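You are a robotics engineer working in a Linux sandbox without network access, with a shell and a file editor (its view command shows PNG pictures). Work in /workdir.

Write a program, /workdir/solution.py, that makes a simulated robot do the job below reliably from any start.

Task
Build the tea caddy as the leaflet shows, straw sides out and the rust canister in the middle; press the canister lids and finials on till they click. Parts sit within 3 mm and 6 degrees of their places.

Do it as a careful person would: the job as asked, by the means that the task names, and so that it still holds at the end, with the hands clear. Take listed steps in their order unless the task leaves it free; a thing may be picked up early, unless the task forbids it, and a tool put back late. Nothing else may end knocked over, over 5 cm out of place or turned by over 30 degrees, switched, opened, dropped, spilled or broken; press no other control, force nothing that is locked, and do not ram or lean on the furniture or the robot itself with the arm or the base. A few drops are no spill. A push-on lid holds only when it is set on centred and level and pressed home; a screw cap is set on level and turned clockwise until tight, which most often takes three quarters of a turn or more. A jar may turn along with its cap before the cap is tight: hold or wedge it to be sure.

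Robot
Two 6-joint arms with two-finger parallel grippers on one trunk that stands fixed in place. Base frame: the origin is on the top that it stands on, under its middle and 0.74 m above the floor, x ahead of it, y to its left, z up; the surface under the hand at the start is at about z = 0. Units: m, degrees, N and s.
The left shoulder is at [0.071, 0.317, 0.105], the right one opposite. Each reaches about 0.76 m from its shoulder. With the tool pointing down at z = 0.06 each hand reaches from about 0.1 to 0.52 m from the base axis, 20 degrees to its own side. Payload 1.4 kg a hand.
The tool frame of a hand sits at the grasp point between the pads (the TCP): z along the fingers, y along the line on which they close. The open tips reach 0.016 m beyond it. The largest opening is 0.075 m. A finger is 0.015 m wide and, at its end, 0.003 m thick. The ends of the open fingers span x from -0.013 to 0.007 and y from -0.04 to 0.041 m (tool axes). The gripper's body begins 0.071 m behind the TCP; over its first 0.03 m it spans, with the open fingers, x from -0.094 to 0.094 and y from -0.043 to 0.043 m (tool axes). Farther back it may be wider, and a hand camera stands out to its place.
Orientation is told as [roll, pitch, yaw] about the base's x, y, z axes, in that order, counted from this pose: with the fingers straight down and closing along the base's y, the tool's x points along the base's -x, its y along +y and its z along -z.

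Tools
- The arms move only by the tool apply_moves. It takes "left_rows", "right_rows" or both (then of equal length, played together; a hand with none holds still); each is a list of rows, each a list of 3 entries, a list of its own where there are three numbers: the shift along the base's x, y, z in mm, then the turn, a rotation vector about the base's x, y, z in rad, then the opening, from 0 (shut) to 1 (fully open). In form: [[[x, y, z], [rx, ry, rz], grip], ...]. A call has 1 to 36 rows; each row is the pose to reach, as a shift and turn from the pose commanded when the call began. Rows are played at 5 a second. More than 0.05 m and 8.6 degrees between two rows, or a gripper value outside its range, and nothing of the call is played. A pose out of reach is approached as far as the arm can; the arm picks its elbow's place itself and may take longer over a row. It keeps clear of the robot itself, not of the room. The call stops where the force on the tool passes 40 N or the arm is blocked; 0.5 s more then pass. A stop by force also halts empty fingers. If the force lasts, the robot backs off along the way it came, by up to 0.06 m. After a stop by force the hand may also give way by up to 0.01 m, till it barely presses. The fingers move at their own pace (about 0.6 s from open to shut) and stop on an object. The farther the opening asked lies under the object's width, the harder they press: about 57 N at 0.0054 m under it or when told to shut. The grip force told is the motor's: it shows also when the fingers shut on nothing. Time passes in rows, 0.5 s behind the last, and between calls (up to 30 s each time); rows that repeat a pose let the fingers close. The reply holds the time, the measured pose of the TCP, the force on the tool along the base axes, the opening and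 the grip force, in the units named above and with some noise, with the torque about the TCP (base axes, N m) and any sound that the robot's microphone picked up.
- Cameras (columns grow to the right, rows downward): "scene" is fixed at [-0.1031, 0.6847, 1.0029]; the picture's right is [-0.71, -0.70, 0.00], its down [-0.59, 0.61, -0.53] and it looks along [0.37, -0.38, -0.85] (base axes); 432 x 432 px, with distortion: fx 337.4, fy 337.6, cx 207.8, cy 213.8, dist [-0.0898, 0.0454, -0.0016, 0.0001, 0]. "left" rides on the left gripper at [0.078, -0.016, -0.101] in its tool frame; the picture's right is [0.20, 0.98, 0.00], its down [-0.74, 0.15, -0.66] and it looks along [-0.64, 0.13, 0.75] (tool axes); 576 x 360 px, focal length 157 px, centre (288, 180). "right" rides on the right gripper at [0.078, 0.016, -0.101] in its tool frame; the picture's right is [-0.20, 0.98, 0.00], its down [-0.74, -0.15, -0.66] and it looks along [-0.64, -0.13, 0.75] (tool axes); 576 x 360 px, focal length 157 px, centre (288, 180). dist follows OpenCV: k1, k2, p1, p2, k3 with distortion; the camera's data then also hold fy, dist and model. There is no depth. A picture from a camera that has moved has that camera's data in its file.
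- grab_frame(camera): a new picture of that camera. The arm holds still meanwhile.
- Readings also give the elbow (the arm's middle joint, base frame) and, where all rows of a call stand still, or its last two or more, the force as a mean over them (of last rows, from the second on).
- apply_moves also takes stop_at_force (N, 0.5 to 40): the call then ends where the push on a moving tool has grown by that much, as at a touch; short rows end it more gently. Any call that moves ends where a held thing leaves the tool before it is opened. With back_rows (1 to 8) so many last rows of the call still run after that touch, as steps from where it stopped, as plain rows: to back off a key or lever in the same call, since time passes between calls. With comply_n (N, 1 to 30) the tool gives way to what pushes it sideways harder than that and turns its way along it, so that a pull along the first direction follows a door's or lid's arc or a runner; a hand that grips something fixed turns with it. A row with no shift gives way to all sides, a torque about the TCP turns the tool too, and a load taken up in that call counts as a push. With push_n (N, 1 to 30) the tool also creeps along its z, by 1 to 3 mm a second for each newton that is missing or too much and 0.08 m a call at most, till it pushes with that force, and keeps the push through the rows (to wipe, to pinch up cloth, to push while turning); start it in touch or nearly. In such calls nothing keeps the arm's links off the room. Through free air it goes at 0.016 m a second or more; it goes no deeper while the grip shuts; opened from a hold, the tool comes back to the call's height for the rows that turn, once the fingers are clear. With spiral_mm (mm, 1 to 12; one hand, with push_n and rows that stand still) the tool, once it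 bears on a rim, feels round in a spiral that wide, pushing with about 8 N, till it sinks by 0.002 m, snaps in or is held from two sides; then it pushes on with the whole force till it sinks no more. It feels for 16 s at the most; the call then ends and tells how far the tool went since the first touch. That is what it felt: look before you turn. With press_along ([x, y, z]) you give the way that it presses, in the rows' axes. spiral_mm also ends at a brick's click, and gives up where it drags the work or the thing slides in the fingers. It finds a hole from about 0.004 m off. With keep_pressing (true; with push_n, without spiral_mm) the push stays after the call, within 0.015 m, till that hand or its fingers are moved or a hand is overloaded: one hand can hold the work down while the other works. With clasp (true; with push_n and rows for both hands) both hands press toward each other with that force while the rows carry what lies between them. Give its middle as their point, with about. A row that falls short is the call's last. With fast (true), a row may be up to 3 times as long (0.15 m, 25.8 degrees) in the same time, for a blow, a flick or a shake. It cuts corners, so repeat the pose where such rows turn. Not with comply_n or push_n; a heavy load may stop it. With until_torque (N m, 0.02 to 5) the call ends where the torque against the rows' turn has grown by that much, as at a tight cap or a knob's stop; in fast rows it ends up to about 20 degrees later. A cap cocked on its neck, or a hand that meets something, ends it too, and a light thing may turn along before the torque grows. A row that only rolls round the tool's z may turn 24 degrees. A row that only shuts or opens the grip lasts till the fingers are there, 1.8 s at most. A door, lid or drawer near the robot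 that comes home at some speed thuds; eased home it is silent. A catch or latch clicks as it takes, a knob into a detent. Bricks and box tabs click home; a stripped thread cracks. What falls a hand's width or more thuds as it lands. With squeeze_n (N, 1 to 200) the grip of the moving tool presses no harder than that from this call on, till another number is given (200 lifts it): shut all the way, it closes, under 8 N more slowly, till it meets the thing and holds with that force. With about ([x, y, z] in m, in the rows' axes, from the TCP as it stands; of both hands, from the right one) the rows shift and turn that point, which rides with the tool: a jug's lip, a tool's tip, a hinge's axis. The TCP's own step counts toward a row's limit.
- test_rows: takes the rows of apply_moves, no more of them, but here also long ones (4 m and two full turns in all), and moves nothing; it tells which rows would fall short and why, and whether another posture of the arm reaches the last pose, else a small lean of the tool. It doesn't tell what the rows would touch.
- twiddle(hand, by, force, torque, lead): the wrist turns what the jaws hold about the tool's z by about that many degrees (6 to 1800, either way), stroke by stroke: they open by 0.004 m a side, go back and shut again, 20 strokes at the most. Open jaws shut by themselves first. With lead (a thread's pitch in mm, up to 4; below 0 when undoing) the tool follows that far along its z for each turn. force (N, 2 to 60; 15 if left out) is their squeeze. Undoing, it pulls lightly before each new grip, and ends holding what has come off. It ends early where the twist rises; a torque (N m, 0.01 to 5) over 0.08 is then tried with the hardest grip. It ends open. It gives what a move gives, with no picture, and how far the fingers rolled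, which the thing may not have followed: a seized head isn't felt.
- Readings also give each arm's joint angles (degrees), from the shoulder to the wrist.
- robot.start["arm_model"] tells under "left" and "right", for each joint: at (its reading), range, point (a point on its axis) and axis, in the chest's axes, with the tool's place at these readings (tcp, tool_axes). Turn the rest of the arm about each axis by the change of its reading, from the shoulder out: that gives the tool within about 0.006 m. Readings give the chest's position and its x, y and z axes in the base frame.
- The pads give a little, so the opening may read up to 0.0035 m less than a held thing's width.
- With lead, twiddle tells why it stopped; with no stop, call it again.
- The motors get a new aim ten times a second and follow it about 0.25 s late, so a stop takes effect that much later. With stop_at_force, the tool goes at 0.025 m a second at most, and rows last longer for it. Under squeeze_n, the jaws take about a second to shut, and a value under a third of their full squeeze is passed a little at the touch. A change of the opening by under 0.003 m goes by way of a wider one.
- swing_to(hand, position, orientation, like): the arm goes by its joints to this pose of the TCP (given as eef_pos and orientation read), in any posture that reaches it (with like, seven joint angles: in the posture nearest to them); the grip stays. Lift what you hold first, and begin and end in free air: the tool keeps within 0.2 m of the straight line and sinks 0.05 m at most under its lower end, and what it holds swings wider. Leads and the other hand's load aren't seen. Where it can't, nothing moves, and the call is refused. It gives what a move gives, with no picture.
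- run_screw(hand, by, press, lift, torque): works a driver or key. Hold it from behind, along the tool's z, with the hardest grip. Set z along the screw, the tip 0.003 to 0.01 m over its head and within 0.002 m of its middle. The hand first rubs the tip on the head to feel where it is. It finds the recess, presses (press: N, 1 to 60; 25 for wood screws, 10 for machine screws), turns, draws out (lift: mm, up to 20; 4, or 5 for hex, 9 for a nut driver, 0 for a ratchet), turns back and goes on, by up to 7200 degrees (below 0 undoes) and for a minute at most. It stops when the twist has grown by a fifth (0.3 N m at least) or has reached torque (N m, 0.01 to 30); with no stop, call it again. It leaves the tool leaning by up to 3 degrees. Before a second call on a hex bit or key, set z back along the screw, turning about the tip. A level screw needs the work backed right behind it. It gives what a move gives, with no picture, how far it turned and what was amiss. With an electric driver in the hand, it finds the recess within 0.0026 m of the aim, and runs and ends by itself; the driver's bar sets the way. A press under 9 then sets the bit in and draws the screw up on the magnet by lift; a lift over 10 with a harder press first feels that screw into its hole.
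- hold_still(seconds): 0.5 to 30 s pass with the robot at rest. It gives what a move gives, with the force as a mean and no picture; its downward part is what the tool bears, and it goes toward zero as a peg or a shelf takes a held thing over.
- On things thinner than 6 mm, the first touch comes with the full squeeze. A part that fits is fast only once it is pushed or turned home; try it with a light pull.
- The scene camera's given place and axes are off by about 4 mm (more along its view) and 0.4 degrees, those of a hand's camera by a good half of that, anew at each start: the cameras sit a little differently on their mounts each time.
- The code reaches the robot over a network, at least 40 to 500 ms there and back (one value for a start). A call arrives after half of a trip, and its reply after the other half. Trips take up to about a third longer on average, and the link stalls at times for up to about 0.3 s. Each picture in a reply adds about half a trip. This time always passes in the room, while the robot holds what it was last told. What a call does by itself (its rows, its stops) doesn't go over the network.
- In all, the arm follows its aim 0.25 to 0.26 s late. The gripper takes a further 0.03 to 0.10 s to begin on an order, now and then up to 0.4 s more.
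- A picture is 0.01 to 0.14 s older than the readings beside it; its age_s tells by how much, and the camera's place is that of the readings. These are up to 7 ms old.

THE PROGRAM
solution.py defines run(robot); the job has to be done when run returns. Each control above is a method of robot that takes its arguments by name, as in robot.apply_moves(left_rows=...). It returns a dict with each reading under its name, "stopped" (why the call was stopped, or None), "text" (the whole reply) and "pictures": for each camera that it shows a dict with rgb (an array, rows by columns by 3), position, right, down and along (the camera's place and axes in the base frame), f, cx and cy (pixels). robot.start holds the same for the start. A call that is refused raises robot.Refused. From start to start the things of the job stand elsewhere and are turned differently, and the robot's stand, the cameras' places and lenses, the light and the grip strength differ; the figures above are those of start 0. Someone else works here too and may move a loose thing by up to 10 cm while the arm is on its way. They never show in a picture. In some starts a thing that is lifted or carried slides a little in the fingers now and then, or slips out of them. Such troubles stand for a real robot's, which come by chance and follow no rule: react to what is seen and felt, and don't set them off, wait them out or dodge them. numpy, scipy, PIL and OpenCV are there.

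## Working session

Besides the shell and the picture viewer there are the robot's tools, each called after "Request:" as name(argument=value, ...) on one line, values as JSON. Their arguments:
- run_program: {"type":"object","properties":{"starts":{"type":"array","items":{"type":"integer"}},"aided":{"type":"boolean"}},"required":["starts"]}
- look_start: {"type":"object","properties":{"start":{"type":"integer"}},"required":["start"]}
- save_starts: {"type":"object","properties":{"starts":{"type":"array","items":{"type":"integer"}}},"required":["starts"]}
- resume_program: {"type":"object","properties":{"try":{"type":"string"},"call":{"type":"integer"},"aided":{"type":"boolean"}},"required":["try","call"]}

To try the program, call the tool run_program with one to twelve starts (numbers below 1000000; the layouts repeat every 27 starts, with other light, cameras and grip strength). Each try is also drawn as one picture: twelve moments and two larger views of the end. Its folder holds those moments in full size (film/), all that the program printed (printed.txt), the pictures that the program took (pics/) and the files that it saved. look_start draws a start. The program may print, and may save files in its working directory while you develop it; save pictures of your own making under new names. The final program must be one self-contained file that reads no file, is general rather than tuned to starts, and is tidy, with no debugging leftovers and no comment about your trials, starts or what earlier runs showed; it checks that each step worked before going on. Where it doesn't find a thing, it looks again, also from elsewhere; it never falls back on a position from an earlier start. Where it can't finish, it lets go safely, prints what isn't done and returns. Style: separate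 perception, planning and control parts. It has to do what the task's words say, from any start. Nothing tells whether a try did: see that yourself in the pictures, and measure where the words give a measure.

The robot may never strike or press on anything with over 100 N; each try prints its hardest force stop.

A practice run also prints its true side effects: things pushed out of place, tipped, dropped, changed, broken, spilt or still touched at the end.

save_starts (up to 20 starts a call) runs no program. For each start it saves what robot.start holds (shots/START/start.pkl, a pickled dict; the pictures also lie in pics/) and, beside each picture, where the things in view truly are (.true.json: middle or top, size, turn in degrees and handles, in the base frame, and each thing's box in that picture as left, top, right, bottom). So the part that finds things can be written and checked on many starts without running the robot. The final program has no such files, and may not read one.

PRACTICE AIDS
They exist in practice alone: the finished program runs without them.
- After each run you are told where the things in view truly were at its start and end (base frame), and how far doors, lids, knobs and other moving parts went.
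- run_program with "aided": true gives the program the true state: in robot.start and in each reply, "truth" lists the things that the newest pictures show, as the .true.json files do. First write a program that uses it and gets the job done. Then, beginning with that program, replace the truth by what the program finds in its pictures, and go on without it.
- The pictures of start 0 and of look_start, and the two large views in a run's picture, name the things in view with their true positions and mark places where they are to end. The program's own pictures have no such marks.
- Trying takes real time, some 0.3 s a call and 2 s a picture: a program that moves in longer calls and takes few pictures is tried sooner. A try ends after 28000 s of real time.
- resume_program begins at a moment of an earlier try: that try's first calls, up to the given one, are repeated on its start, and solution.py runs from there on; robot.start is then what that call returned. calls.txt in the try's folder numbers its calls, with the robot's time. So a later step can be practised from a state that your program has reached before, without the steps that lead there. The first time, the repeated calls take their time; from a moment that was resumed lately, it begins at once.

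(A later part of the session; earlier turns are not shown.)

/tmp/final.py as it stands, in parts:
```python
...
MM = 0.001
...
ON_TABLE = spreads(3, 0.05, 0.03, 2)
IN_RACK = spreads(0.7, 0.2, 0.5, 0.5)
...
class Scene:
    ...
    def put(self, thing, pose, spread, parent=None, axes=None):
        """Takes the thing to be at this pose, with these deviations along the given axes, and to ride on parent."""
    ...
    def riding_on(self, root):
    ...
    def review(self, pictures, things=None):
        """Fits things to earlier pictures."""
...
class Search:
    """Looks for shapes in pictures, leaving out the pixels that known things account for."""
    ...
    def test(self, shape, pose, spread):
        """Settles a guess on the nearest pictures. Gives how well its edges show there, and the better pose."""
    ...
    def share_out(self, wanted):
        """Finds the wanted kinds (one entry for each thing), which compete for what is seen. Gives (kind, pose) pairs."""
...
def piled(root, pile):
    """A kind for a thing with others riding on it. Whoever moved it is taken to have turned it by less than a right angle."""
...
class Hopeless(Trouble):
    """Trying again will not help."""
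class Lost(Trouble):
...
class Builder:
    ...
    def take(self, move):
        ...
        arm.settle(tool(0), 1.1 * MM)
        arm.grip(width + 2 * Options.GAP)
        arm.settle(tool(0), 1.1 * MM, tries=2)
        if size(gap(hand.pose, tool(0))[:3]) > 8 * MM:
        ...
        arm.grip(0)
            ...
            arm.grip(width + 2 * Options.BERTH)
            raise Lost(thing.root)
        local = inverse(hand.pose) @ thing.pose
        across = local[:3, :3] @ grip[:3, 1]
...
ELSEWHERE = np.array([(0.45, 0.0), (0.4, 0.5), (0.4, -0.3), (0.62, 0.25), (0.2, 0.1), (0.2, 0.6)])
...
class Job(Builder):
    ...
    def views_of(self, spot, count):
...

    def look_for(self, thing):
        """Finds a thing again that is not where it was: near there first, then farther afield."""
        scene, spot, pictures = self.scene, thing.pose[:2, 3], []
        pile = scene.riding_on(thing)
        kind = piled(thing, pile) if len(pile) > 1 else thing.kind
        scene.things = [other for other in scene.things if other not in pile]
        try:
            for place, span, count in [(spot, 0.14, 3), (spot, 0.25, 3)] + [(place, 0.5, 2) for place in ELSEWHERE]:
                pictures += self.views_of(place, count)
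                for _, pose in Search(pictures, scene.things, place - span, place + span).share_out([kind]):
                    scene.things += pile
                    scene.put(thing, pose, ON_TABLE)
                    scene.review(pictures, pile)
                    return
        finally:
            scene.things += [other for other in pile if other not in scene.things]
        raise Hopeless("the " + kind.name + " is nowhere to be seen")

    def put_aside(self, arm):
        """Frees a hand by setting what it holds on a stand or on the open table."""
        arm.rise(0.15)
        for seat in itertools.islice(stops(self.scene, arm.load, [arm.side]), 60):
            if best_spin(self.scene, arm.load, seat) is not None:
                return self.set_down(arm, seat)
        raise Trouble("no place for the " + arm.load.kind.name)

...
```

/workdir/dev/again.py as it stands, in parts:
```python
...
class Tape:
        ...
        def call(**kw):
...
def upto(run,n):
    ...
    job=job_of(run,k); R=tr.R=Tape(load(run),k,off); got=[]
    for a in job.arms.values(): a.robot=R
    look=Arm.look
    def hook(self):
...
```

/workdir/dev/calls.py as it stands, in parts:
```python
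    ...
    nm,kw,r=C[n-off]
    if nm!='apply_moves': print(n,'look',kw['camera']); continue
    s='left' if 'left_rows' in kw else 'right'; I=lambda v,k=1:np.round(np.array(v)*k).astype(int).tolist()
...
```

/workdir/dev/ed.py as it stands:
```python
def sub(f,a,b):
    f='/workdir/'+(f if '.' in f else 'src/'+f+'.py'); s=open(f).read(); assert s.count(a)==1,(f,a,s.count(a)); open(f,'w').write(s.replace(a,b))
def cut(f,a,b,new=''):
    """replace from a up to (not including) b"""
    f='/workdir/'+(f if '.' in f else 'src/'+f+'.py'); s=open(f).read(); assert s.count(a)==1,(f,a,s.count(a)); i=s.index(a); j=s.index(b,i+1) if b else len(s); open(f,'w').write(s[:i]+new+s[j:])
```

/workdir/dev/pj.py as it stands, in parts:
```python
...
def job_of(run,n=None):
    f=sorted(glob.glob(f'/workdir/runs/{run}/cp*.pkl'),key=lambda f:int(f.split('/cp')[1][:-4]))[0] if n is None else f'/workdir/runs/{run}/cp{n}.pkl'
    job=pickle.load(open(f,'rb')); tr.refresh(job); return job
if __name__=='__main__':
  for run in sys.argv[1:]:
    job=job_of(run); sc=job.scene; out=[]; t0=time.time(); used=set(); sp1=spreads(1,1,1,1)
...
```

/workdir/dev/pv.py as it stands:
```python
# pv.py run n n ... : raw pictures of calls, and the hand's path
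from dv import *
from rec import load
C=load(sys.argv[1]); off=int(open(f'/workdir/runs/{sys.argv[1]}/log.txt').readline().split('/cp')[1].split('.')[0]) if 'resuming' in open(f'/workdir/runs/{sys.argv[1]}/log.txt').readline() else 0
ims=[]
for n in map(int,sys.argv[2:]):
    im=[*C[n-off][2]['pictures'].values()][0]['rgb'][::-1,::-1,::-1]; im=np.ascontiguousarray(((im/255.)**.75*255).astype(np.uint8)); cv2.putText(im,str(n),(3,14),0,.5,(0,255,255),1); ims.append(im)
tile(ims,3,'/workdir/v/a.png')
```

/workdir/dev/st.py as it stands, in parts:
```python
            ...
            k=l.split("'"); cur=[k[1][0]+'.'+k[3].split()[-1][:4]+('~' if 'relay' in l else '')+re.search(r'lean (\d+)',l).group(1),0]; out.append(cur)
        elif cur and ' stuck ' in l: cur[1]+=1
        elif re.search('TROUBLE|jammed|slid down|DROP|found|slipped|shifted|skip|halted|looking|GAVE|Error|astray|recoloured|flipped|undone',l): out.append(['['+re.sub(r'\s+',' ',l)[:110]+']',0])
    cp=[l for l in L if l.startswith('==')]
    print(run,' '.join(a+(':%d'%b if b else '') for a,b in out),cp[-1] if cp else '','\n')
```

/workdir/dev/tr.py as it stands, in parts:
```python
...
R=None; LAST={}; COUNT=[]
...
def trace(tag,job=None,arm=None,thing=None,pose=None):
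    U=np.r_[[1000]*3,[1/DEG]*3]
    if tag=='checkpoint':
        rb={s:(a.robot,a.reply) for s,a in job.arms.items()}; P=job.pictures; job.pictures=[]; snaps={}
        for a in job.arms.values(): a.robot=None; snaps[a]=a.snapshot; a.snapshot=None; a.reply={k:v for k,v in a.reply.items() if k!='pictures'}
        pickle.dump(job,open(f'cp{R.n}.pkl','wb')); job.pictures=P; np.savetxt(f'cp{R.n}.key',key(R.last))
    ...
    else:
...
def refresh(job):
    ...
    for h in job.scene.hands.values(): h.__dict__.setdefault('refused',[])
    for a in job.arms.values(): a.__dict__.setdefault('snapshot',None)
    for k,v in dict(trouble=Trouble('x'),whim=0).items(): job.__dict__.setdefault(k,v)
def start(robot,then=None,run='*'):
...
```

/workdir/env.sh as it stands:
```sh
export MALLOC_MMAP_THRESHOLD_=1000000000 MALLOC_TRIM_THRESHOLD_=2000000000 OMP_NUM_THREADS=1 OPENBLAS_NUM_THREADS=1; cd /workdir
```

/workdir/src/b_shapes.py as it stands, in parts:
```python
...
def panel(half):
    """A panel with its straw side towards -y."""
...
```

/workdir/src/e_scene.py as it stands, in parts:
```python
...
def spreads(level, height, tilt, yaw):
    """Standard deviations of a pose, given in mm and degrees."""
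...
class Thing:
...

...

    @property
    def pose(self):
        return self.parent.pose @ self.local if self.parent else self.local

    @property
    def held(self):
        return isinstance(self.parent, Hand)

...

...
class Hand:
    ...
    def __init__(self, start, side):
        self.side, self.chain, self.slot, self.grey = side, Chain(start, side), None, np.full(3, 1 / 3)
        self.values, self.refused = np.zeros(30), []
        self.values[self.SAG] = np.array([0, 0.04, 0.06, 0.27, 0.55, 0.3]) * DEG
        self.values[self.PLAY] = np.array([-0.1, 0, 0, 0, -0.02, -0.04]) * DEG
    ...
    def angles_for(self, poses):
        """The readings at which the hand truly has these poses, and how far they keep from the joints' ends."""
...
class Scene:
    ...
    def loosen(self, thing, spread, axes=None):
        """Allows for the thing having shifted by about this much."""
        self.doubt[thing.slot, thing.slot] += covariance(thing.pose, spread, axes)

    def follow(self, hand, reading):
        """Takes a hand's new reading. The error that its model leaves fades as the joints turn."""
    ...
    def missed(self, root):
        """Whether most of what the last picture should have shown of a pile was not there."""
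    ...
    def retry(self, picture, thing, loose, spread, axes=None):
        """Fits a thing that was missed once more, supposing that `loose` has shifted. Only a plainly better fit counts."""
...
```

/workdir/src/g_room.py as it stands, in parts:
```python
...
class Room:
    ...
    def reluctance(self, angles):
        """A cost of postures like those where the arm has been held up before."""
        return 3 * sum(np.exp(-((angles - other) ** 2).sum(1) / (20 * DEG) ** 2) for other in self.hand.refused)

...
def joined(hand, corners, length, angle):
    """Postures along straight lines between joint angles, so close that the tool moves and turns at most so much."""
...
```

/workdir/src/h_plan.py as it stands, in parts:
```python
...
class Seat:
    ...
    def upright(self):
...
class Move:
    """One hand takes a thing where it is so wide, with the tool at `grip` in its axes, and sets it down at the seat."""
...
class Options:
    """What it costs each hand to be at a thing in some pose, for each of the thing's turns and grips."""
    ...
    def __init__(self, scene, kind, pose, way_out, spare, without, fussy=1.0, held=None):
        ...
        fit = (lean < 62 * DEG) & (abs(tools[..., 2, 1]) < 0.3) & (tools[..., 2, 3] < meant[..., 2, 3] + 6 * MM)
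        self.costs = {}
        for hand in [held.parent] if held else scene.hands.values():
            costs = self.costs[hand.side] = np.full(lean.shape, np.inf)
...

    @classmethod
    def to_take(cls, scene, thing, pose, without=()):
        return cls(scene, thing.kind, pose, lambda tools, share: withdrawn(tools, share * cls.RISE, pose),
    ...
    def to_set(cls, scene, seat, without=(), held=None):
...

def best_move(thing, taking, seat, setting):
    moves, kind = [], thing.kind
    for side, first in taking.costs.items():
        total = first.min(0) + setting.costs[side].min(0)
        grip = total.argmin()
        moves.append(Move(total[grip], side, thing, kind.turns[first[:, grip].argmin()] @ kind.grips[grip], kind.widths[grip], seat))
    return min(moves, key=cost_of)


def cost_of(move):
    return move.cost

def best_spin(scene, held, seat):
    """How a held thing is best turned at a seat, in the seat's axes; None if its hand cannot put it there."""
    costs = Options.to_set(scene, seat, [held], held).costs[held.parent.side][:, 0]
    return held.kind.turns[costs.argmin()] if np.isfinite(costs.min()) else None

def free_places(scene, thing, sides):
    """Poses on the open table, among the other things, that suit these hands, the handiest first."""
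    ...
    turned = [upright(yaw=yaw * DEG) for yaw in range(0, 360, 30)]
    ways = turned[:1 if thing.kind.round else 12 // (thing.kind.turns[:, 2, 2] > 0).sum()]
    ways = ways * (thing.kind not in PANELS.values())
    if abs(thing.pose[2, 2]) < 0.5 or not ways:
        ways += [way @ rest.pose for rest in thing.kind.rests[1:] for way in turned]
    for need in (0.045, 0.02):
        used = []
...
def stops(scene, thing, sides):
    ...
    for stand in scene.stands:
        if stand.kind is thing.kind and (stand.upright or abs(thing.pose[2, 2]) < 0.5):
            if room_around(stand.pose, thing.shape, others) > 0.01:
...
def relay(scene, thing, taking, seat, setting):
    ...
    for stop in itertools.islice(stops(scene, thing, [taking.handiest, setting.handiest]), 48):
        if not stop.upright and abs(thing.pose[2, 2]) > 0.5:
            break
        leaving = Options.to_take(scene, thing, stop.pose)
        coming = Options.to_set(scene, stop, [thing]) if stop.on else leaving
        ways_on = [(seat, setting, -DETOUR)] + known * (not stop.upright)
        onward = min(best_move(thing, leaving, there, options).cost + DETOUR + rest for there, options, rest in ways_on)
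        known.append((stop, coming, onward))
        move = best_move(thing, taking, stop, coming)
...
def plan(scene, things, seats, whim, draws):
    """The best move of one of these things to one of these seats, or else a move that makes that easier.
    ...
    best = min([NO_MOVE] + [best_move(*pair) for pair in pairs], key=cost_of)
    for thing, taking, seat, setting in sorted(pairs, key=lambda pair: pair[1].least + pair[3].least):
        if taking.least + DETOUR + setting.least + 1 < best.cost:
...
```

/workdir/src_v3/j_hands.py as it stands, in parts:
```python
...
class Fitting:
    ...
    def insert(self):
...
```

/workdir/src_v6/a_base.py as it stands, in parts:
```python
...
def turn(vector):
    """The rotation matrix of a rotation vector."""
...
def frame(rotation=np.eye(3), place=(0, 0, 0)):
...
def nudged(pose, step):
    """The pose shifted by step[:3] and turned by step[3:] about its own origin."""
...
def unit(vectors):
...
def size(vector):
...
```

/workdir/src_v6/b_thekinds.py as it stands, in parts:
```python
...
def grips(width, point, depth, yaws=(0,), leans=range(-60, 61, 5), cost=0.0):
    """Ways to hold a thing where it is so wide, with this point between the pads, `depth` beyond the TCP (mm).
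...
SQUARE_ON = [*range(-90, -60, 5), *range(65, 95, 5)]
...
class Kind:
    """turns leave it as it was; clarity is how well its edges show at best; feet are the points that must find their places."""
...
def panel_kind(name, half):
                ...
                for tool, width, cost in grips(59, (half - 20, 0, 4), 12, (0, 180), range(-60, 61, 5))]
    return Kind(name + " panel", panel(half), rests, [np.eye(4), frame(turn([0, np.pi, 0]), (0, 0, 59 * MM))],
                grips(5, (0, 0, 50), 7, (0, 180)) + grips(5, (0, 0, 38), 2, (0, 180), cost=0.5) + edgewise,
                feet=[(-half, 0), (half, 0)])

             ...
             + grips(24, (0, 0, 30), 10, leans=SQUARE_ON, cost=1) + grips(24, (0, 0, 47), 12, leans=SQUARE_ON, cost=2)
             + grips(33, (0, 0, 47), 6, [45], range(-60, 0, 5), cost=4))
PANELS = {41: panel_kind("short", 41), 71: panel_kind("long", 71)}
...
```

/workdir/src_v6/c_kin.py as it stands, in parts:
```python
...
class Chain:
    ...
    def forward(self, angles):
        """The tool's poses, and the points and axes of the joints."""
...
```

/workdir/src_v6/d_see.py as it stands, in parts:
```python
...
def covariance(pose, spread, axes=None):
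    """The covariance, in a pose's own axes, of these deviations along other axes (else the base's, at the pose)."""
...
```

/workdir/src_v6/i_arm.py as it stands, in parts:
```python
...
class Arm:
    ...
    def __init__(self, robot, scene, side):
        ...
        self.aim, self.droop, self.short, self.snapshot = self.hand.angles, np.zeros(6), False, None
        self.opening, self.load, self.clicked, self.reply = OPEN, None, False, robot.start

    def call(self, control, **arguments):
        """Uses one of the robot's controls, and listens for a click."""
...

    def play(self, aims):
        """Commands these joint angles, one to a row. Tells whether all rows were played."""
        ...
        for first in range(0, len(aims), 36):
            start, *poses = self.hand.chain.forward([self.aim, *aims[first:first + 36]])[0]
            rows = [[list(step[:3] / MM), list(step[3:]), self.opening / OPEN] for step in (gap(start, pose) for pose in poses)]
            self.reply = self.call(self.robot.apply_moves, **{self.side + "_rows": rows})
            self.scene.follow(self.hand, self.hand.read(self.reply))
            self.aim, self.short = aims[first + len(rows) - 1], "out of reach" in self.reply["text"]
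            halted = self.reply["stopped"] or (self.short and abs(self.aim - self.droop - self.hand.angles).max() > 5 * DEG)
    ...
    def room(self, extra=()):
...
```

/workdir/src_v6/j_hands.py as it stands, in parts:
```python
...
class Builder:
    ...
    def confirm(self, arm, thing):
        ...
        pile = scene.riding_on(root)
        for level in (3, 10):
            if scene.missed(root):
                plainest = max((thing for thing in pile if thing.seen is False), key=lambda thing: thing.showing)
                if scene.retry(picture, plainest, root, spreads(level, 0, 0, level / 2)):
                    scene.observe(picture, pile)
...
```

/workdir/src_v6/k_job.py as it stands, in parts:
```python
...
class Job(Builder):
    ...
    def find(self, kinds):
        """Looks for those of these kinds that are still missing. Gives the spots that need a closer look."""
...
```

```bash
. /workdir/env.sh; cd /workdir; python - <<'EOF'
import sys; sys.path.insert(0,'dev')
from ed import *
sub('g_room','return 3 * sum(np.exp(-((angles - other) ** 2).sum(1) / (20 * DEG) ** 2) for other in self.hand.refused)',
 'return 4 * np.log1p(sum(np.exp(-((angles - other) ** 2).sum(1) / (20 * DEG) ** 2) for other in self.hand.refused))')
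sub('h_plan','''        self.costs = {}
        for hand in''','''        self.scene, self.tools, self.way_out, self.openings = scene, tools, way_out, widths + 2 * spare
        self.axes = np.array([place[:2, 3] for place, _ in scene.trunk])
        near = np.linalg.norm((tools @ (0, 0, -0.07, 1))[..., None, :2] - self.axes, axis=-1).min(-1) < 0.22
        self.costs, self.unchecked = {}, {side: near.copy() for side in scene.hands}
        for hand in''')
sub('h_plan','''    @classmethod
    def to_take(''','''    def bears_out(self, side, grip):
        """Whether a grip's least cost stands. Near its own body the robot is asked how much farther it would let the hand go."""
        hand, way = self.scene.hands[side], (self.costs[side][:, grip].argmin(), grip)
        if not self.unchecked[side][way]:
            return True
        tool, self.unchecked[side][way] = self.tools[way], False
        inward = np.r_[unit(min(self.axes - tool[:2, 3], key=size)), -1, 0, 0, 0]
        tools = [self.way_out(tool, share) for share in (1, 0.5)] + [nudged(tool, inward * mm * MM) for mm in range(0, 10, 2)]
        cost = (np.inf, np.inf, np.inf, 12, 5, 2, 0.7, 0)[hand.probe(hand.angles_for(tools)[0], self.openings[grip])]
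        self.costs[side][way] += cost
        return not cost

    @classmethod
    def to_take(''')
cut('h_plan','def best_move(','def cost_of(','''def best_move(thing, taking, seat, setting):
    while True:
        totals = {side: costs.min(0) + setting.costs[side].min(0) for side, costs in taking.costs.items()}
        side = min(totals, key=lambda side: totals[side].min())
        kind, grip = thing.kind, totals[side].argmin()
        if np.isinf(totals[side][grip]) or (taking.bears_out(side, grip) and setting.bears_out(side, grip)):
            tool = kind.turns[taking.costs[side][:, grip].argmin()] @ kind.grips[grip]
            return Move(totals[side][grip], side, thing, tool, kind.widths[grip], seat)


''')
cut('h_plan','    costs = Options.to_set(scene, seat, [held], held).costs[held.parent.side][:, 0]','def free_places(','''    options, side = Options.to_set(scene, seat, [held], held), held.parent.side
    while np.isfinite(options.least):
        if options.bears_out(side, 0):
            return held.kind.turns[options.costs[side].argmin()]
    return None


''')
sub('h_plan','''    ways = turned[:1 if thing.kind.round else 12 // (thing.kind.turns[:, 2, 2] > 0).sum()]
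    ways = ways * (thing.kind not in PANELS.values())
    if abs(thing.pose[2, 2]) < 0.5 or not ways:
        ways += [way @ rest.pose for rest in thing.kind.rests[1:] for way in turned]
''','''    ways = turned[:1 if thing.kind.round else 12 // (thing.kind.turns[:, 2, 2] > 0).sum()]
    if thing.lies:
        ways = ways * (thing.kind not in PANELS.values()) + [way @ rest.pose for rest in thing.kind.rests[1:] for way in turned]
''')
sub('h_plan','(stand.upright or abs(thing.pose[2, 2]) < 0.5)','(stand.upright or thing.lies)')
sub('h_plan','''        if not stop.upright and abs(thing.pose[2, 2]) > 0.5:
            break
''','')
sub('h_plan','''        onward = min(best_move(thing, leaving, there, options).cost + DETOUR + rest for there, options, rest in ways_on)
''','''        onward = min(best_move(thing, leaving, there, options).cost + DETOUR + rest for there, options, rest in ways_on) + stop.risk
''')
sub('h_plan','''    @property
    def deep(self):''','''    @property
    def risk(self):
        """The cost of leaving a part here: a panel on its edge may fall over on the open table."""
        return 25 * (self.kind in PANELS.values() and self.upright and not self.on)

    @property
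    def deep(self):''')
sub('h_plan','''    for thing, taking, seat, setting in sorted(pairs''','''    for thing, taking, seat, setting in sorted(pairs''')
sub('e_scene','''    @property
    def edge_on(self):''','''    @property
    def lies(self):
        return abs(self.pose[2, 2]) < 0.5

    @property
    def edge_on(self):''')
sub('e_scene','''        self.values, self.refused = np.zeros(30), []
''','''        self.values, self.refused, self.probe = np.zeros(30), [], None
''')
sub('e_scene','''        """Allows for the thing having shifted by about this much."""
        self.doubt[thing.slot, thing.slot] += covariance(thing.pose, spread, axes)''','''        """Allows for a thing having shifted, or a hand having strayed, by about this much."""
        slot = slice(thing.slot.stop - 6, thing.slot.stop)
        self.doubt[slot, slot] += covariance(thing.pose, spread, axes)''')
sub('j_hands','''        for level in (3, 10):
            if scene.missed(root):''','''        for loose, spread in ((root, spreads(3, 0, 0, 1.5)), (root, spreads(10, 0, 0, 5)), (arm.hand, spreads(3, 3, 1, 1))):
            if scene.missed(root):''')
sub('j_hands','scene.retry(picture, plainest, root, spreads(level, 0, 0, level / 2))','scene.retry(picture, plainest, loose, spread)')
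sub('i_arm','''        self.opening, self.load, self.clicked, self.reply = OPEN, None, False, robot.start
''','''        self.opening, self.load, self.clicked, self.reply = OPEN, None, False, robot.start
        self.hand.probe = self.probe
''')
sub('i_arm','''    def play(self, aims):''','''    def rows(self, aims, opening):
        """The rows that command these joint angles."""
        start, *poses = self.hand.chain.forward([self.aim, *aims])[0]
        rows, turned = [], np.zeros(3)
        for step in (gap(start, pose) for pose in poses):
            turned = min(step[3:], step[3:] - 2 * np.pi * unit(step[3:]), key=lambda vector: size(vector - turned))
            rows.append([list(step[:3] / MM), list(turned), min(opening / OPEN, 1.0)])
        return {self.side + "_rows": rows}

    def probe(self, postures, opening):
        """Asks the robot, without moving, through how many of these postures it would go before it meets its own body."""
        lofted = self.room().lofted
        way = [self.aim, lofted(self.aim, 0.2), lofted(postures[0], 0.2), lofted(postures[0], 0.125)]
        way = joined(self.hand, way, 0.2, 30 * DEG)[1:]
        text = self.call(self.robot.test_rows, **self.rows([*way, *postures], opening))["text"]
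        met = re.search(r"row (\\d+): the arm would meet the robot's body", text)
        trace("probe %d %s" % (len(way), text[text.find("("):][:60]))
        return max(int(met[1]) - len(way) - 1, 0) if met and int(met[1]) >= len(way) else len(postures)

    def play(self, aims):''')
cut('i_arm','            start, *poses = self.hand.chain.forward([self.aim, *aims[first','            self.scene.follow(self.hand','''            batch = aims[first:first + 36]
            self.reply = self.call(self.robot.apply_moves, **self.rows(batch, self.opening))
''')
sub('i_arm','aims[first + len(rows) - 1]','batch[-1]')
# grips
sub('b_thekinds','''    return Kind(name + " panel", panel(half), rests, [np.eye(4), frame(turn([0, np.pi, 0]), (0, 0, 59 * MM))],
                grips(5, (0, 0, 50), 7, (0, 180)) + grips(5, (0, 0, 38), 2, (0, 180), cost=0.5) + edgewise,
''','''    aside = [hold for x in (half - 30, 30 - half) for hold in grips(5, (x, 0, 48), 7, (0, 180), range(-40, 41, 5), cost=3)]
    return Kind(name + " panel", panel(half), rests, [np.eye(4), frame(turn([0, np.pi, 0]), (0, 0, 59 * MM))],
                grips(5, (0, 0, 50), 7, (0, 180)) + grips(5, (0, 0, 38), 2, (0, 180), cost=0.5) + aside + edgewise,
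''')
sub('b_thekinds','''             + grips(33, (0, 0, 47)''','''             + grips(24, (0, 0, 30), 19, leans=SQUARE_ON, cost=6) + grips(33, (0, 0, 47)''')
# dev
sub('dev/tr.py',"    for a in job.arms.values(): a.__dict__.setdefault('snapshot',None)\n","""    for a in job.arms.values(): a.__dict__.setdefault('snapshot',None); a.hand.probe=a.probe
    job.scene.trunk=[(np.eye(4), MAST)] + [(upright(*hand.chain.foot), FOOT) for hand in job.scene.hands.values()]
""")
sub('dev/tr.py',"    if tag=='checkpoint':\n","    if tag=='checkpoint':\n        if 'taken' not in R.last and 'left_eef_pos' not in R.last: return\n")
sub('dev/pj.py',"tr.refresh(job); return job","tr.refresh(job)\n    for h in job.scene.hands.values(): h.probe=lambda p,o:len(p)\n    return job")
sub('dev/again.py',"    for a in job.arms.values(): a.robot=R\n","    for a in job.arms.values(): a.robot=R; a.hand.probe=a.probe\n")
sub('dev/calls.py',"    if nm!='apply_moves'","    if nm=='test_rows': print(n,'test',r['text'][:150]); continue\n    if nm!='apply_moves'")
EOF
grep -n "range(-60, -30\|SQUARE_ON, cost=6" src/b_thekinds.py; cd dev; python t23.py | cut -c1-900 | head -4; python - <<'EOF'
from pj import *
job=job_of('027_start32',798); sc=job.scene
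for h in sc.hands.values(): h.refused=[]
seat=[s for s in job.steps[6][1] if not s.done][0]; used=[s.part for _,A in job.steps for s in A]
t=[t for t in sc.things if t.kind is seat.kind and t not in used][0]
t0=time.time(); m=plan(sc,[t],[seat],0,job.draws); print(m.cost,m.grip[:3,3],np.degrees(np.arccos(-m.grip[2,2])),m.seat.pose[:3,3],time.time()-t0)
EOF
time python t15.py 'range(27)'
```

```text
60:                + grips(40.6, (0, 0, 30), 11, leans=range(-60, -30, 5), cost=1.5)
88:             + grips(24, (0, 0, 30), 19, leans=SQUARE_ON, cost=6) + grips(33, (0, 0, 47), 6, [45], range(-60, 0, 5), cost=4))
{'left': 69, 'right': 0}
[319.3 394.2   4.8] [237.2 164.5  18.0]
left
take [(18, -29, 1, 7), (19, -35, 1, 13), (20, -40, 1, 21), (21, -45, 1, 25), (30, -35, -1, 3), (31, -29, -1, 1), (32, -25, -1, 1), (33, -20, -1, 1), (34, -14, -1, 0), (35, -10, -1, 0), (36, -5, -1, 0), (37, 0, -1, 0), (38, 5, -1, 0), (39, 10, -1, 0), (40, 14, -1, 1), (41, 20, -1, 2), (69, -35, 1, 7), (70, -40, 1, 8), (71, -45, 1, 30), (81, -29, -1, 7), (82, -25, -1, 1), (83, -20, -1, 1), (84, -14, -1, 1), (85, -10, -1, 0), (86, -5, -1, 0), (87, 0, -1, 0), (88, 5, -1, 0), (89, 10, -1, 0), (90, 14, -1, 1), (91, 20, -1, 1), (92, 25, -1, 3), (110, -10, 1, 6), (111, -14, 1, 3), (112, -20, 1, 3), (113, -25, 1, 26), (117, -40, -1, 14), (118, -35, -1, 3), (119, -29, -1, 3), (120, -25, -1, 2), (121, -20, -1, 2), (122, -14, -1, 2), (123, -10, -1, 2), (124, -5, -1, 2), (125, 0, -1, 2), (126, 5, -1, 2), (127, 10, -1, 2), (128, 14, -1, 2), (129, 20, -1, 3), (130, 25, -1, 4), (151, -40, -1, 4), (152, 
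13.421844604351907 [0.0 0.0 0.1] 14.999999999999996 [0.2 0.5 0.0] 11.72076416015625
0 2s l0:2 l5:3 / l5:0 l5:1 /
1 3s l0:2 l5groove:5 l5:2 / l5:0 l5:1 /
2 2s l0:2 l0:2 / l0:0 l5:2 /
3 2s l0:2 l5groove:5 l5:2 / l0:0 l5:1 /
4 2s l5:2 l5:2 / l0:1 l5:1 /
5 16s l0:2 l10:7 / l0:0 l10rack:12 l0:0 /
6 2s l0:2 l0groove:5 l5:2 / l5:0 l5:1 /
7 2s l5:2 l0groove:6 l5:2 / l5:1 l10:1 /
8 2s l0:2 l0:2 / l5:0 l0:0 /
9 2s l0:2 l0groove:5 l0:2 / l0:0 l5:1 /
10 2s l5:2 l10groove:6 l5:2 / l0:0 l5:1 /
11 2s l0:2 l0groove:5 l5:2 / l5:0 l0:0 /
12 1s l5:2 l5:3 / l0:0 l0:1 /
13 1s l0:2 l0:3 / l5:0 l0:1 /
14 1s l0:2 l0:3 / l0:0 l0:1 /
15 1s l0:2 l5:4 / l0:0 l0:2 /
16 2s l0:2 l5:2 / l0:0 l0:0 /
17 1s l5:2 l5:3 / l0:0 l0:0 /
18 1s l10:2 l10groove:6 l5:2 / l10:1 l10:3 /
19 1s l0:2 l20:6 / l5:0 l0:4 /
20 1s l0:2 l5:4 / l0:0 l5:1 /
21 1s l0:2 l0:3 / l5:1 l5:1 /
22 1s l0:2 l15:6 / l5:0 l0:3 /
23 1s l10:2 l5:3 / l0:0 l5:1 /
24 2s l0:2 l0groove:5 l5:2 / l5:0 l0:1 /
25 1s l0:2 l5:4 / l0:0 l0:1 /
26 1s l0:2 l5:4 / l0:0 l0:1 /
real	0m58.048s
user	0m57.475s
sys	0m0.548s
```

```bash
. /workdir/env.sh; cd /workdir; for f in runs/0{1,2}*/log.txt; do grep -H -B3 -A1 "TROUBLE the .* is not where" $f | grep -E "lifted|above|entry|found|move" | grep -A1 -E "lifted| in \[" | cut -c1-190; done | head -40; grep -h "slipped? True" -A1 runs/02*/log.txt | grep -v slipped | grep -v '^--' | cut -c1-170 | head -30
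```

```text
runs/017_start6/log.txt-558 lifted    err [0.0 0.0 0.0 0.0 0.0 0.0] F [-1  0 -2] w 3.9 seen True 0.48/0.36/3/n108 in [ 2.8 -0.3 58.0] sd [0.4 0.8 0.5] pl False miss long panel
runs/017_start6/log.txt-566 found again plinth at [327.1 362.2  -0.2] from [315.0 211.6]
runs/019_start56/log.txt-525 above     err [0.0 0.0 0.0 0.0 0.0 0.0] F [ 1 -1  0] w 25.1 seen True 0.87/0.74/0/n311 in [  0.4 -51.1  18.3] sd [0.2 0.3 0.4] pl False miss plinth,canister lid,
runs/019_start56/log.txt-535 found again plinth at [231.3 227.4   0.7] from [231.1 227.5]
runs/019_start56/log.txt-537 above     err [0.0 0.0 0.0 0.0 0.0 0.0] F [ 1 -1  0] w 25.1 seen True 0.86/0.69/0/n306 in [  0.3 -51.2  18.4] sd [0.2 0.3 0.3] pl True miss canister lid,canister
runs/019_start56/log.txt-547 found again plinth at [231.7 228.4   0.0] from [231.0 227.5]
runs/022_start62/log.txt-519 lifted    err [0.0 0.0 0.0 0.0 0.0 0.0] F [ 2 -6  0] w 24.9 seen True 0.78/0.62/1/n502 Sin [ 1.7 50.8 20.7] sd [0.6 0.4 0.5] pl None
runs/022_start62/log.txt-528 found again collar at [ 241.1 -133.5    0.7] from [278.6 -61.1]
runs/024_start44/log.txt-849 lifted    err [0.0 0.0 0.0 0.0 0.0 0.0] F [ 0  0 -2] w 18.8 seen True 0.90/0.80/3/n258 Sin [ 4.3  0.2 30.1] sd [0.6 0.6 0.7] pl None
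runs/024_start44/log.txt-857 found again sunburst lid at [ 459.1 -164.7   -0.1] from [382.8 -82.5]
434 entry     err [  8.1 -21.2   6.8 -16.1  -5.3  -0.5] F [ 2 -1  0] w 4.1 seen True 0.56/0.45/8/n62 Sin [-17.7  -0.6  52.9] sd [1.3 2.3 2.5] pl True miss post,post,golde
573 above     err [0.0 0.0 0.0 0.0 0.0 0.0] F [1 0 0] w 23.2 seen True 0.74/0.55/2/n144 Sin [11.6 -0.3 27.2] sd [0.6 0.3 0.4] pl True
144 above     err [0.0 0.0 0.0 0.0 0.0 0.0] F [-1  0  0] w 38.4 seen True 0.76/0.70/17/n177 Sin [34.0  0.1 33.1] sd [0.6 0.4 0.3] pl None miss short panel
169 above     err [0.0 0.0 0.0 0.0 0.0 0.0] F [0 0 0] w 38.8 seen True 0.66/0.42/5/n141 Sin [-1.2 -0.1 38.9] sd [0.6 0.3 0.8] pl True
```

```bash
. /workdir/env.sh; cd /workdir; python - <<'EOF'
import sys; sys.path.insert(0,'dev')
from ed import *
sub('j_hands','''            raise Lost(thing.root)
        local''','''            raise Lost(thing if thing.seen is False and not self.scene.missed(thing.root) else thing.root)
        local''')
cut('k_job','    def look_for(self, thing):','    def put_aside(','''    def look_for(self, thing):
        """Finds a thing again that is not where it was: near there first, then farther afield."""
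        scene, spot, pictures = self.scene, thing.pose[:2, 3], []
        pile = scene.riding_on(thing) or [thing]
        kind = piled(thing, pile) if len(pile) > 1 else thing.kind
        scene.things = [other for other in scene.things if other not in pile]
        try:
            for place, span, count in [(spot, 0.14, 3), (spot, 0.25, 3)] + [(place, 0.5, 2) for place in ELSEWHERE]:
                pictures += self.views_of(place, count)
                search = Search(pictures, scene.things, place - span, place + span)
                found = [(pose, None) for _, pose in search.share_out([kind])]
                if thing.parent and not found:
                    score, pose = search.test(thing.shape, thing.pose, spreads(1, 1, 1, 1))
                    found = [(pose, thing.parent)] * int(score > 0.4)
                for pose, parent in found:
                    scene.things += pile
                    scene.put(thing, pose, IN_RACK if parent else ON_TABLE, parent)
                    scene.review(pictures, pile)
                    trace("found again %s at %s from %s" % (kind.name, pose[:3, 3] / MM, spot / MM))
                    return
        finally:
            scene.things += [other for other in pile if other not in scene.things]
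        raise Hopeless("the " + kind.name + " is nowhere to be seen")

''')
sub('dev/st.py',"'TROUBLE|jammed","'TROUBLE|jammed")
sub('dev/st.py',"        elif cur and ' stuck ' in l","        elif 'halted' in l and out and 'halted' in out[-1][0]: out[-1][1]+=1\n        elif cur and ' stuck ' in l")
sub('dev/st.py',"[:110]","[:80]")
sub('dev/st.py',"cp[-1] if cp else ''","cp[-1] if cp else '','probes',sum(' probe ' in l for l in L),sum(' probe ' in l and 'body' in l for l in L)")
EOF
python dev/build.py /tmp/final.py
```

```text
2265 lines; longest 152
```

Request:
run_program(starts=[59,52,51,37])

```text
start 59: the program ran to its end; ended at 1448 s after 917 calls; force stops 0; side effects: none; picture: runs/028_start59/film.png
truly, at the start (base frame, m): caddy plinth middle [0.252, 0.211, 0.048], turned -11.0 degrees; teal tea canister middle [0.422, 0.485, 0.021], turned -99.0 degrees; rust tea canister middle [0.329, 0.62, 0.021], turned -10.0 degrees; golden tea canister middle [0.482, 0.417, 0.021], turned 8.0 degrees; grooved post middle [0.473, 0.659, 0.03], turned 111.0 degrees; grooved post middle [0.474, 0.243, 0.03], turned 161.0 degrees; grooved post middle [0.134, 0.422, 0.012], turned -52.0 degrees; grooved post middle [0.525, 0.626, 0.03], turned 56.0 degrees; short straw panel middle [0.216, 0.451, 0.035], turned -117.0 degrees; short straw panel middle [0.251, 0.432, 0.035], turned -117.0 degrees; long straw panel middle [0.287, 0.414, 0.035], turned -117.0 degrees; long straw panel middle [0.322, 0.395, 0.035], turned -117.0 degrees; caddy collar middle [0.223, -0.026, 0.005], turned -64.0 degrees; sunburst lid middle [0.45, -0.037, 0.016], turned -81.0 degrees; canister lid middle [0.465, -0.174, 0.006], turned 147.0 degrees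; canister lid middle [0.578, -0.274, 0.006], turned -150.0 degrees
truly, at the end (base frame, m): caddy plinth middle [0.252, 0.212, 0.048], turned -11.0 degrees; grooved post middle [0.184, 0.276, 0.048], turned 170.0 degrees; grooved post middle [0.164, 0.178, 0.048], turned -11.0 degrees; short straw panel middle [0.173, 0.226, 0.048], turned -101.0 degrees; long straw panel middle [0.243, 0.163, 0.048], turned -11.0 degrees; caddy collar middle [0.252, 0.211, 0.083], turned -11.0 degrees; sunburst lid middle [0.252, 0.211, 0.097], turned -11.0 degrees; brass finial middle [0.321, 0.147, 0.1], turned -112.0 degrees; brass finial middle [0.34, 0.245, 0.1], turned 137.0 degrees; brass finial middle [0.183, 0.276, 0.1], turned 116.0 degrees; brass finial middle [0.164, 0.178, 0.1], turned -18.0 degrees
undone []

start 52: the program ran to its end; ended at 1116 s after 866 calls; force stops 0; side effects: none; picture: runs/028_start52/film.png
truly, at the start (base frame, m): caddy plinth middle [0.259, 0.25, 0.048], turned 13.0 degrees; teal tea canister middle [0.374, 0.716, 0.021], turned -143.0 degrees; rust tea canister middle [0.488, 0.562, 0.021], turned 96.0 degrees; golden tea canister middle [0.267, 0.555, 0.021], turned 171.0 degrees; grooved post middle [0.58, 0.529, 0.03], turned 142.0 degrees; grooved post middle [0.508, 0.383, 0.03], turned -84.0 degrees; grooved post middle [0.485, 0.292, 0.03], turned 14.0 degrees; grooved post middle [0.45, 0.393, 0.03], turned 76.0 degrees; short straw panel middle [0.27, 0.465, 0.035], turned -90.0 degrees; short straw panel middle [0.31, 0.465, 0.035], turned -90.0 degrees; long straw panel middle [0.35, 0.465, 0.035], turned -90.0 degrees; long straw panel middle [0.39, 0.465, 0.035], turned -90.0 degrees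; caddy collar middle [0.22, 0.021, 0.005], turned -16.0 degrees; sunburst lid middle [0.525, -0.136, 0.016], turned -84.0 degrees; canister lid middle [0.196, -0.119, 0.006], turned 96.0 degrees; canister lid middle [0.359, -0.285, 0.006], turned -25.0 degrees
truly, at the end (base frame, m): caddy plinth middle [0.259, 0.25, 0.048], turned 13.0 degrees; grooved post middle [0.17, 0.281, 0.048], turned 103.0 degrees; grooved post middle [0.192, 0.184, 0.048], turned -164.0 degrees; grooved post middle [0.348, 0.219, 0.048], turned 12.0 degrees; short straw panel middle [0.181, 0.233, 0.048], turned -77.0 degrees; long straw panel middle [0.271, 0.202, 0.048], turned 13.0 degrees; caddy collar middle [0.259, 0.251, 0.083], turned 13.0 degrees; sunburst lid middle [0.259, 0.251, 0.097], turned 13.0 degrees; brass finial middle [0.17, 0.281, 0.1], turned -13.0 degrees; brass finial middle [0.326, 0.317, 0.1], turned -81.0 degrees; brass finial middle [0.192, 0.184, 0.1], turned -135.0 degrees; brass finial middle [0.348, 0.219, 0.1], turned 135.0 degrees
undone []

start 51: the program ran to its end; ended at 1216 s after 817 calls; force stops 0; side effects: none; picture: runs/028_start51/film.png
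truly, at the start (base frame, m): caddy plinth middle [0.323, 0.214, 0.048], turned -83.0 degrees; teal tea canister middle [0.243, 0.612, 0.021], turned 48.0 degrees; rust tea canister middle [0.469, 0.501, 0.021], turned 99.0 degrees; golden tea canister middle [0.545, 0.467, 0.021], turned 59.0 degrees; grooved post middle [0.493, 0.589, 0.03], turned -98.0 degrees; grooved post middle [0.455, 0.701, 0.03], turned -164.0 degrees; grooved post middle [0.285, 0.392, 0.03], turned 71.0 degrees; grooved post middle [0.481, 0.226, 0.03], turned 99.0 degrees; short straw panel middle [0.275, 0.48, 0.035], turned -98.0 degrees; short straw panel middle [0.314, 0.474, 0.035], turned -98.0 degrees; long straw panel middle [0.354, 0.469, 0.035], turned -98.0 degrees; long straw panel middle [0.393, 0.463, 0.035], turned -98.0 degrees; caddy collar middle [0.297, -0.015, 0.005], turned -87.0 degrees; sunburst lid middle [0.434, -0.084, 0.016], turned 93.0 degrees; canister lid middle [0.146, -0.248, 0.006], turned 3.0 degrees; canister lid middle [0.611, -0.071, 0.006], turned 169.0 degrees
truly, at the end (base frame, m): caddy plinth middle [0.323, 0.214, 0.048], turned -83.0 degrees; grooved post middle [0.383, 0.141, 0.048], turned -84.0 degrees; grooved post middle [0.283, 0.128, 0.048], turned -178.0 degrees; grooved post middle [0.264, 0.287, 0.048], turned 98.0 degrees; short straw panel middle [0.333, 0.134, 0.048], turned 7.0 degrees; long straw panel middle [0.275, 0.208, 0.048], turned -83.0 degrees; caddy collar middle [0.324, 0.215, 0.083], turned -83.0 degrees; sunburst lid middle [0.324, 0.214, 0.097], turned 97.0 degrees; brass finial middle [0.383, 0.141, 0.1], turned -98.0 degrees; brass finial middle [0.283, 0.128, 0.1], turned -161.0 degrees; brass finial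 middle [0.363, 0.3, 0.1], turned -74.0 degrees; brass finial middle [0.263, 0.287, 0.1], turned -85.0 degrees; thick pale wedge middle [0.295, -0.577, 0.009], turned 178.0 degrees
undone []

start 37: the program ran to its end; ended at 407 s after 83 calls; force stops 0; side effects: none; picture: runs/028_start37/film.png
truly, at the start (base frame, m): caddy plinth middle [0.383, 0.248, 0.048], turned -87.0 degrees; teal tea canister middle [0.361, 0.46, 0.021], turned -3.0 degrees; rust tea canister middle [0.492, 0.407, 0.021], turned -142.0 degrees; golden tea canister middle [0.283, 0.608, 0.021], turned 163.0 degrees; grooved post middle [0.478, 0.473, 0.03], turned -92.0 degrees; grooved post middle [0.378, 0.719, 0.03], turned 114.0 degrees; grooved post middle [0.256, 0.288, 0.03], turned -137.0 degrees; grooved post middle [0.148, 0.254, 0.03], turned -67.0 degrees; short straw panel middle [0.17, 0.477, 0.035], turned -93.0 degrees; short straw panel middle [0.21, 0.475, 0.035], turned -93.0 degrees; long straw panel middle [0.25, 0.473, 0.035], turned -93.0 degrees; long straw panel middle [0.29, 0.471, 0.035], turned -93.0 degrees; caddy collar middle [0.22, 0.029, 0.005], turned -171.0 degrees; sunburst lid middle [0.46, 0.038, 0.016], turned 120.0 degrees; canister lid middle [0.317, -0.206, 0.006], turned -156.0 degrees; canister lid middle [0.41, -0.237, 0.006], turned 78.0 degrees
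truly, at the end (base frame, m): caddy plinth middle [0.383, 0.248, 0.048], turned -87.0 degrees; teal tea canister middle [0.361, 0.46, 0.021], turned -3.0 degrees; rust tea canister middle [0.492, 0.407, 0.021], turned -142.0 degrees; golden tea canister middle [0.283, 0.608, 0.021], turned 163.0 degrees; grooved post middle [0.478, 0.473, 0.03], turned -92.0 degrees; grooved post middle [0.378, 0.719, 0.03], turned 114.0 degrees; grooved post middle [0.256, 0.288, 0.03], turned -137.0 degrees; grooved post middle [0.148, 0.254, 0.03], turned -67.0 degrees; short straw panel middle [0.17, 0.477, 0.035], turned -93.0 degrees; short straw panel middle [0.21, 0.475, 0.035], turned -93.0 degrees; long straw panel middle [0.25, 0.473, 0.035], turned -93.0 degrees; long straw panel middle [0.29, 0.471, 0.035], turned -93.0 degrees; caddy collar middle [0.22, 0.029, 0.005], turned -171.0 degrees; sunburst lid middle [0.46, 0.038, 0.016], turned 120.0 degrees; canister lid middle [0.317, -0.206, 0.006], turned -156.0 degrees; canister lid middle [0.41, -0.237, 0.006], turned 78.0 degrees
  return _methods._mean(a, axis=axis, dtype=dtype,
  ret = ret.dtype.type(ret / rcount)
undone ['everything']
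```

```bash
. /workdir/env.sh; cd /workdir; python dev/st.py 028_start59 028_start52 028_start51 028_start37; cat runs/028_start37/log.txt | cut -c1-250; python dev/pv.py 028_start37 3 5 7 9 11 13
```

```text
028_start59 [26 found 23] l.cani0 l.cani0:1 l.cani5 r.lid~0 l.lid0 r.lid~15 l.lid0 r.lid~15 l.lid0 l.post5 l.post25 l.post30:1 l.post~80 r.post~45 [466 shifted? post False] [466 shifted? post False] [466 shifted? post False] l.post0 l.pane0 l.pane5 l.pane0 l.pane~15 l.pane0 l.coll0 l.fini5:1 l.fini5:2 l.fini5 l.fini20 l.lid20:1 [undone []] == checkpoint 915 t=1441 cpu=283 real=2531 probes 135 22 

028_start52 [26 found 23] l.cani20 l.cani20 l.cani0 [90 shifted? golden canister False] [90 shifted? golden canister True] l.lid5:1 r.lid~0 l.lid0 r.lid~0 l.lid0 l.post5 l.post10 l.post10 l.post~35 l.post5 l.pane5 [474 shifted? rack False] [474 shifted? rack True] l.pane~5 r.pane35 l.pane5 l.pane5 l.coll5 l.fini5 l.fini5 l.fini10:1 l.fini10 r.lid~20 l.lid10 [undone []] == checkpoint 864 t=1111 cpu=263 real=2057 probes 134 15 

028_start51 [26 found 23] l.cani0 l.cani10 l.cani15 [83 shifted? golden canister False] [83 shifted? golden canister False] [83 shifted? golden canister False] [85 shifted? golden canister False] [85 shifted? golden canister False] [85 shifted? golden canister False] r.lid~0 l.lid0 r.lid~0 [177 halted None row 3 (row 3: the arm would meet the robot's body; short by 0.01]:5 [183 TROUBLE the right arm was stopped] r.lid~25 l.lid5:2 r.lid~30 l.lid0 l.post5 l.post10 l.post25 l.post30 l.pane5 l.pane~5 l.pane5 l.pane5 l.pane10 [579 shifted? plinth False] [579 shifted? plinth False] [579 shifted? plinth False] l.coll0 l.fini5 l.fini5 l.fini5 l.fini10:1 r.lid~0 l.lid10 [undone []] == checkpoint 815 t=1209 cpu=226 real=2193 probes 48 3 

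028_start37 [9 astray ['left']] [9 astray ['left']] [9 astray ['left']] [9 astray ['left']] [9 astray ['left']] [9 astray ['left']] [9 astray ['left']] [9 astray ['left']] [26 astray ['left', 'right']] [26 astray ['left', 'right']] [26 astray ['left', 'right']] [26 astray ['left', 'right']] [26 astray ['left', 'right']] [26 astray ['left', 'right']] [26 astray ['left', 'right']] [26 astray ['left', 'right']] [26 astray ['left', 'right']] [26 astray ['left', 'right']] [26 astray ['left', 'right']] [26 astray ['left', 'right']] [26 looking again for ['leaflet', 'collar', 'sunburst lid', 'rack of panels', 'te] [36 astray ['left', 'right']] [36 astray ['left', 'right']] [36 astray ['left', 'right']] [36 astray ['left', 'right']] [36 astray ['left', 'right']] [36 astray ['left', 'right']] [36 astray ['left', 'right']] [36 astray ['left', 'right']] [36 looking again for ['leaflet', 'collar', 'rack of panels', 'teal canister', 'r] [45 looking again for ['leaflet', 'rack of panels', 'teal canister', 'rust canist] [55 looking again for ['leaflet', 'rack of panels', 'teal canister', 'rust canist] [64 looking again for ['leaflet', 'rack of panels', 'teal canister', 'rust canist] [72 looking again for ['leaflet', 'rack of panels', 'teal canister', 'rust canist] [GAVE UP the rack of panels is nowhere to be seen] [undone ['everything']]  probes 0 0 

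9 astray ['left']
9 astray ['left']
9 astray ['left']
9 astray ['left']
9 astray ['left']
9 astray ['left']
9 astray ['left']
9 astray ['left']
26 astray ['left', 'right']
26 astray ['left', 'right']
26 astray ['left', 'right']
26 astray ['left', 'right']
26 astray ['left', 'right']
26 astray ['left', 'right']
26 astray ['left', 'right']
26 astray ['left', 'right']
26 astray ['left', 'right']
26 astray ['left', 'right']
26 astray ['left', 'right']
26 astray ['left', 'right']
26 looking again for ['leaflet', 'collar', 'sunburst lid', 'rack of panels', 'teal canister', 'rust canister', 'golden canister', 'canister lid', 'canister lid', 'canister lid', 'post', 'post', 'post', 'post', 'finial', 'finial', 'finial', 'finial']
36 astray ['left', 'right']
36 astray ['left', 'right']
36 astray ['left', 'right']
36 astray ['left', 'right']
36 astray ['left', 'right']
36 astray ['left', 'right']
36 astray ['left', 'right']
36 astray ['left', 'right']
36 looking again for ['leaflet', 'collar', 'rack of panels', 'teal canister', 'rust canister', 'canister lid', 'post', 'post', 'post', 'post', 'finial']
45 looking again for ['leaflet', 'rack of panels', 'teal canister', 'rust canister', 'post', 'post', 'post', 'post', 'finial']
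55 looking again for ['leaflet', 'rack of panels', 'teal canister', 'rust canister', 'post', 'post', 'post', 'post']
64 looking again for ['leaflet', 'rack of panels', 'teal canister', 'rust canister', 'post', 'post', 'post', 'post']
72 looking again for ['leaflet', 'rack of panels', 'teal canister', 'rust canister', 'post', 'post', 'post', 'post']
GAVE UP the rack of panels is nowhere to be seen
undone ['everything']
```

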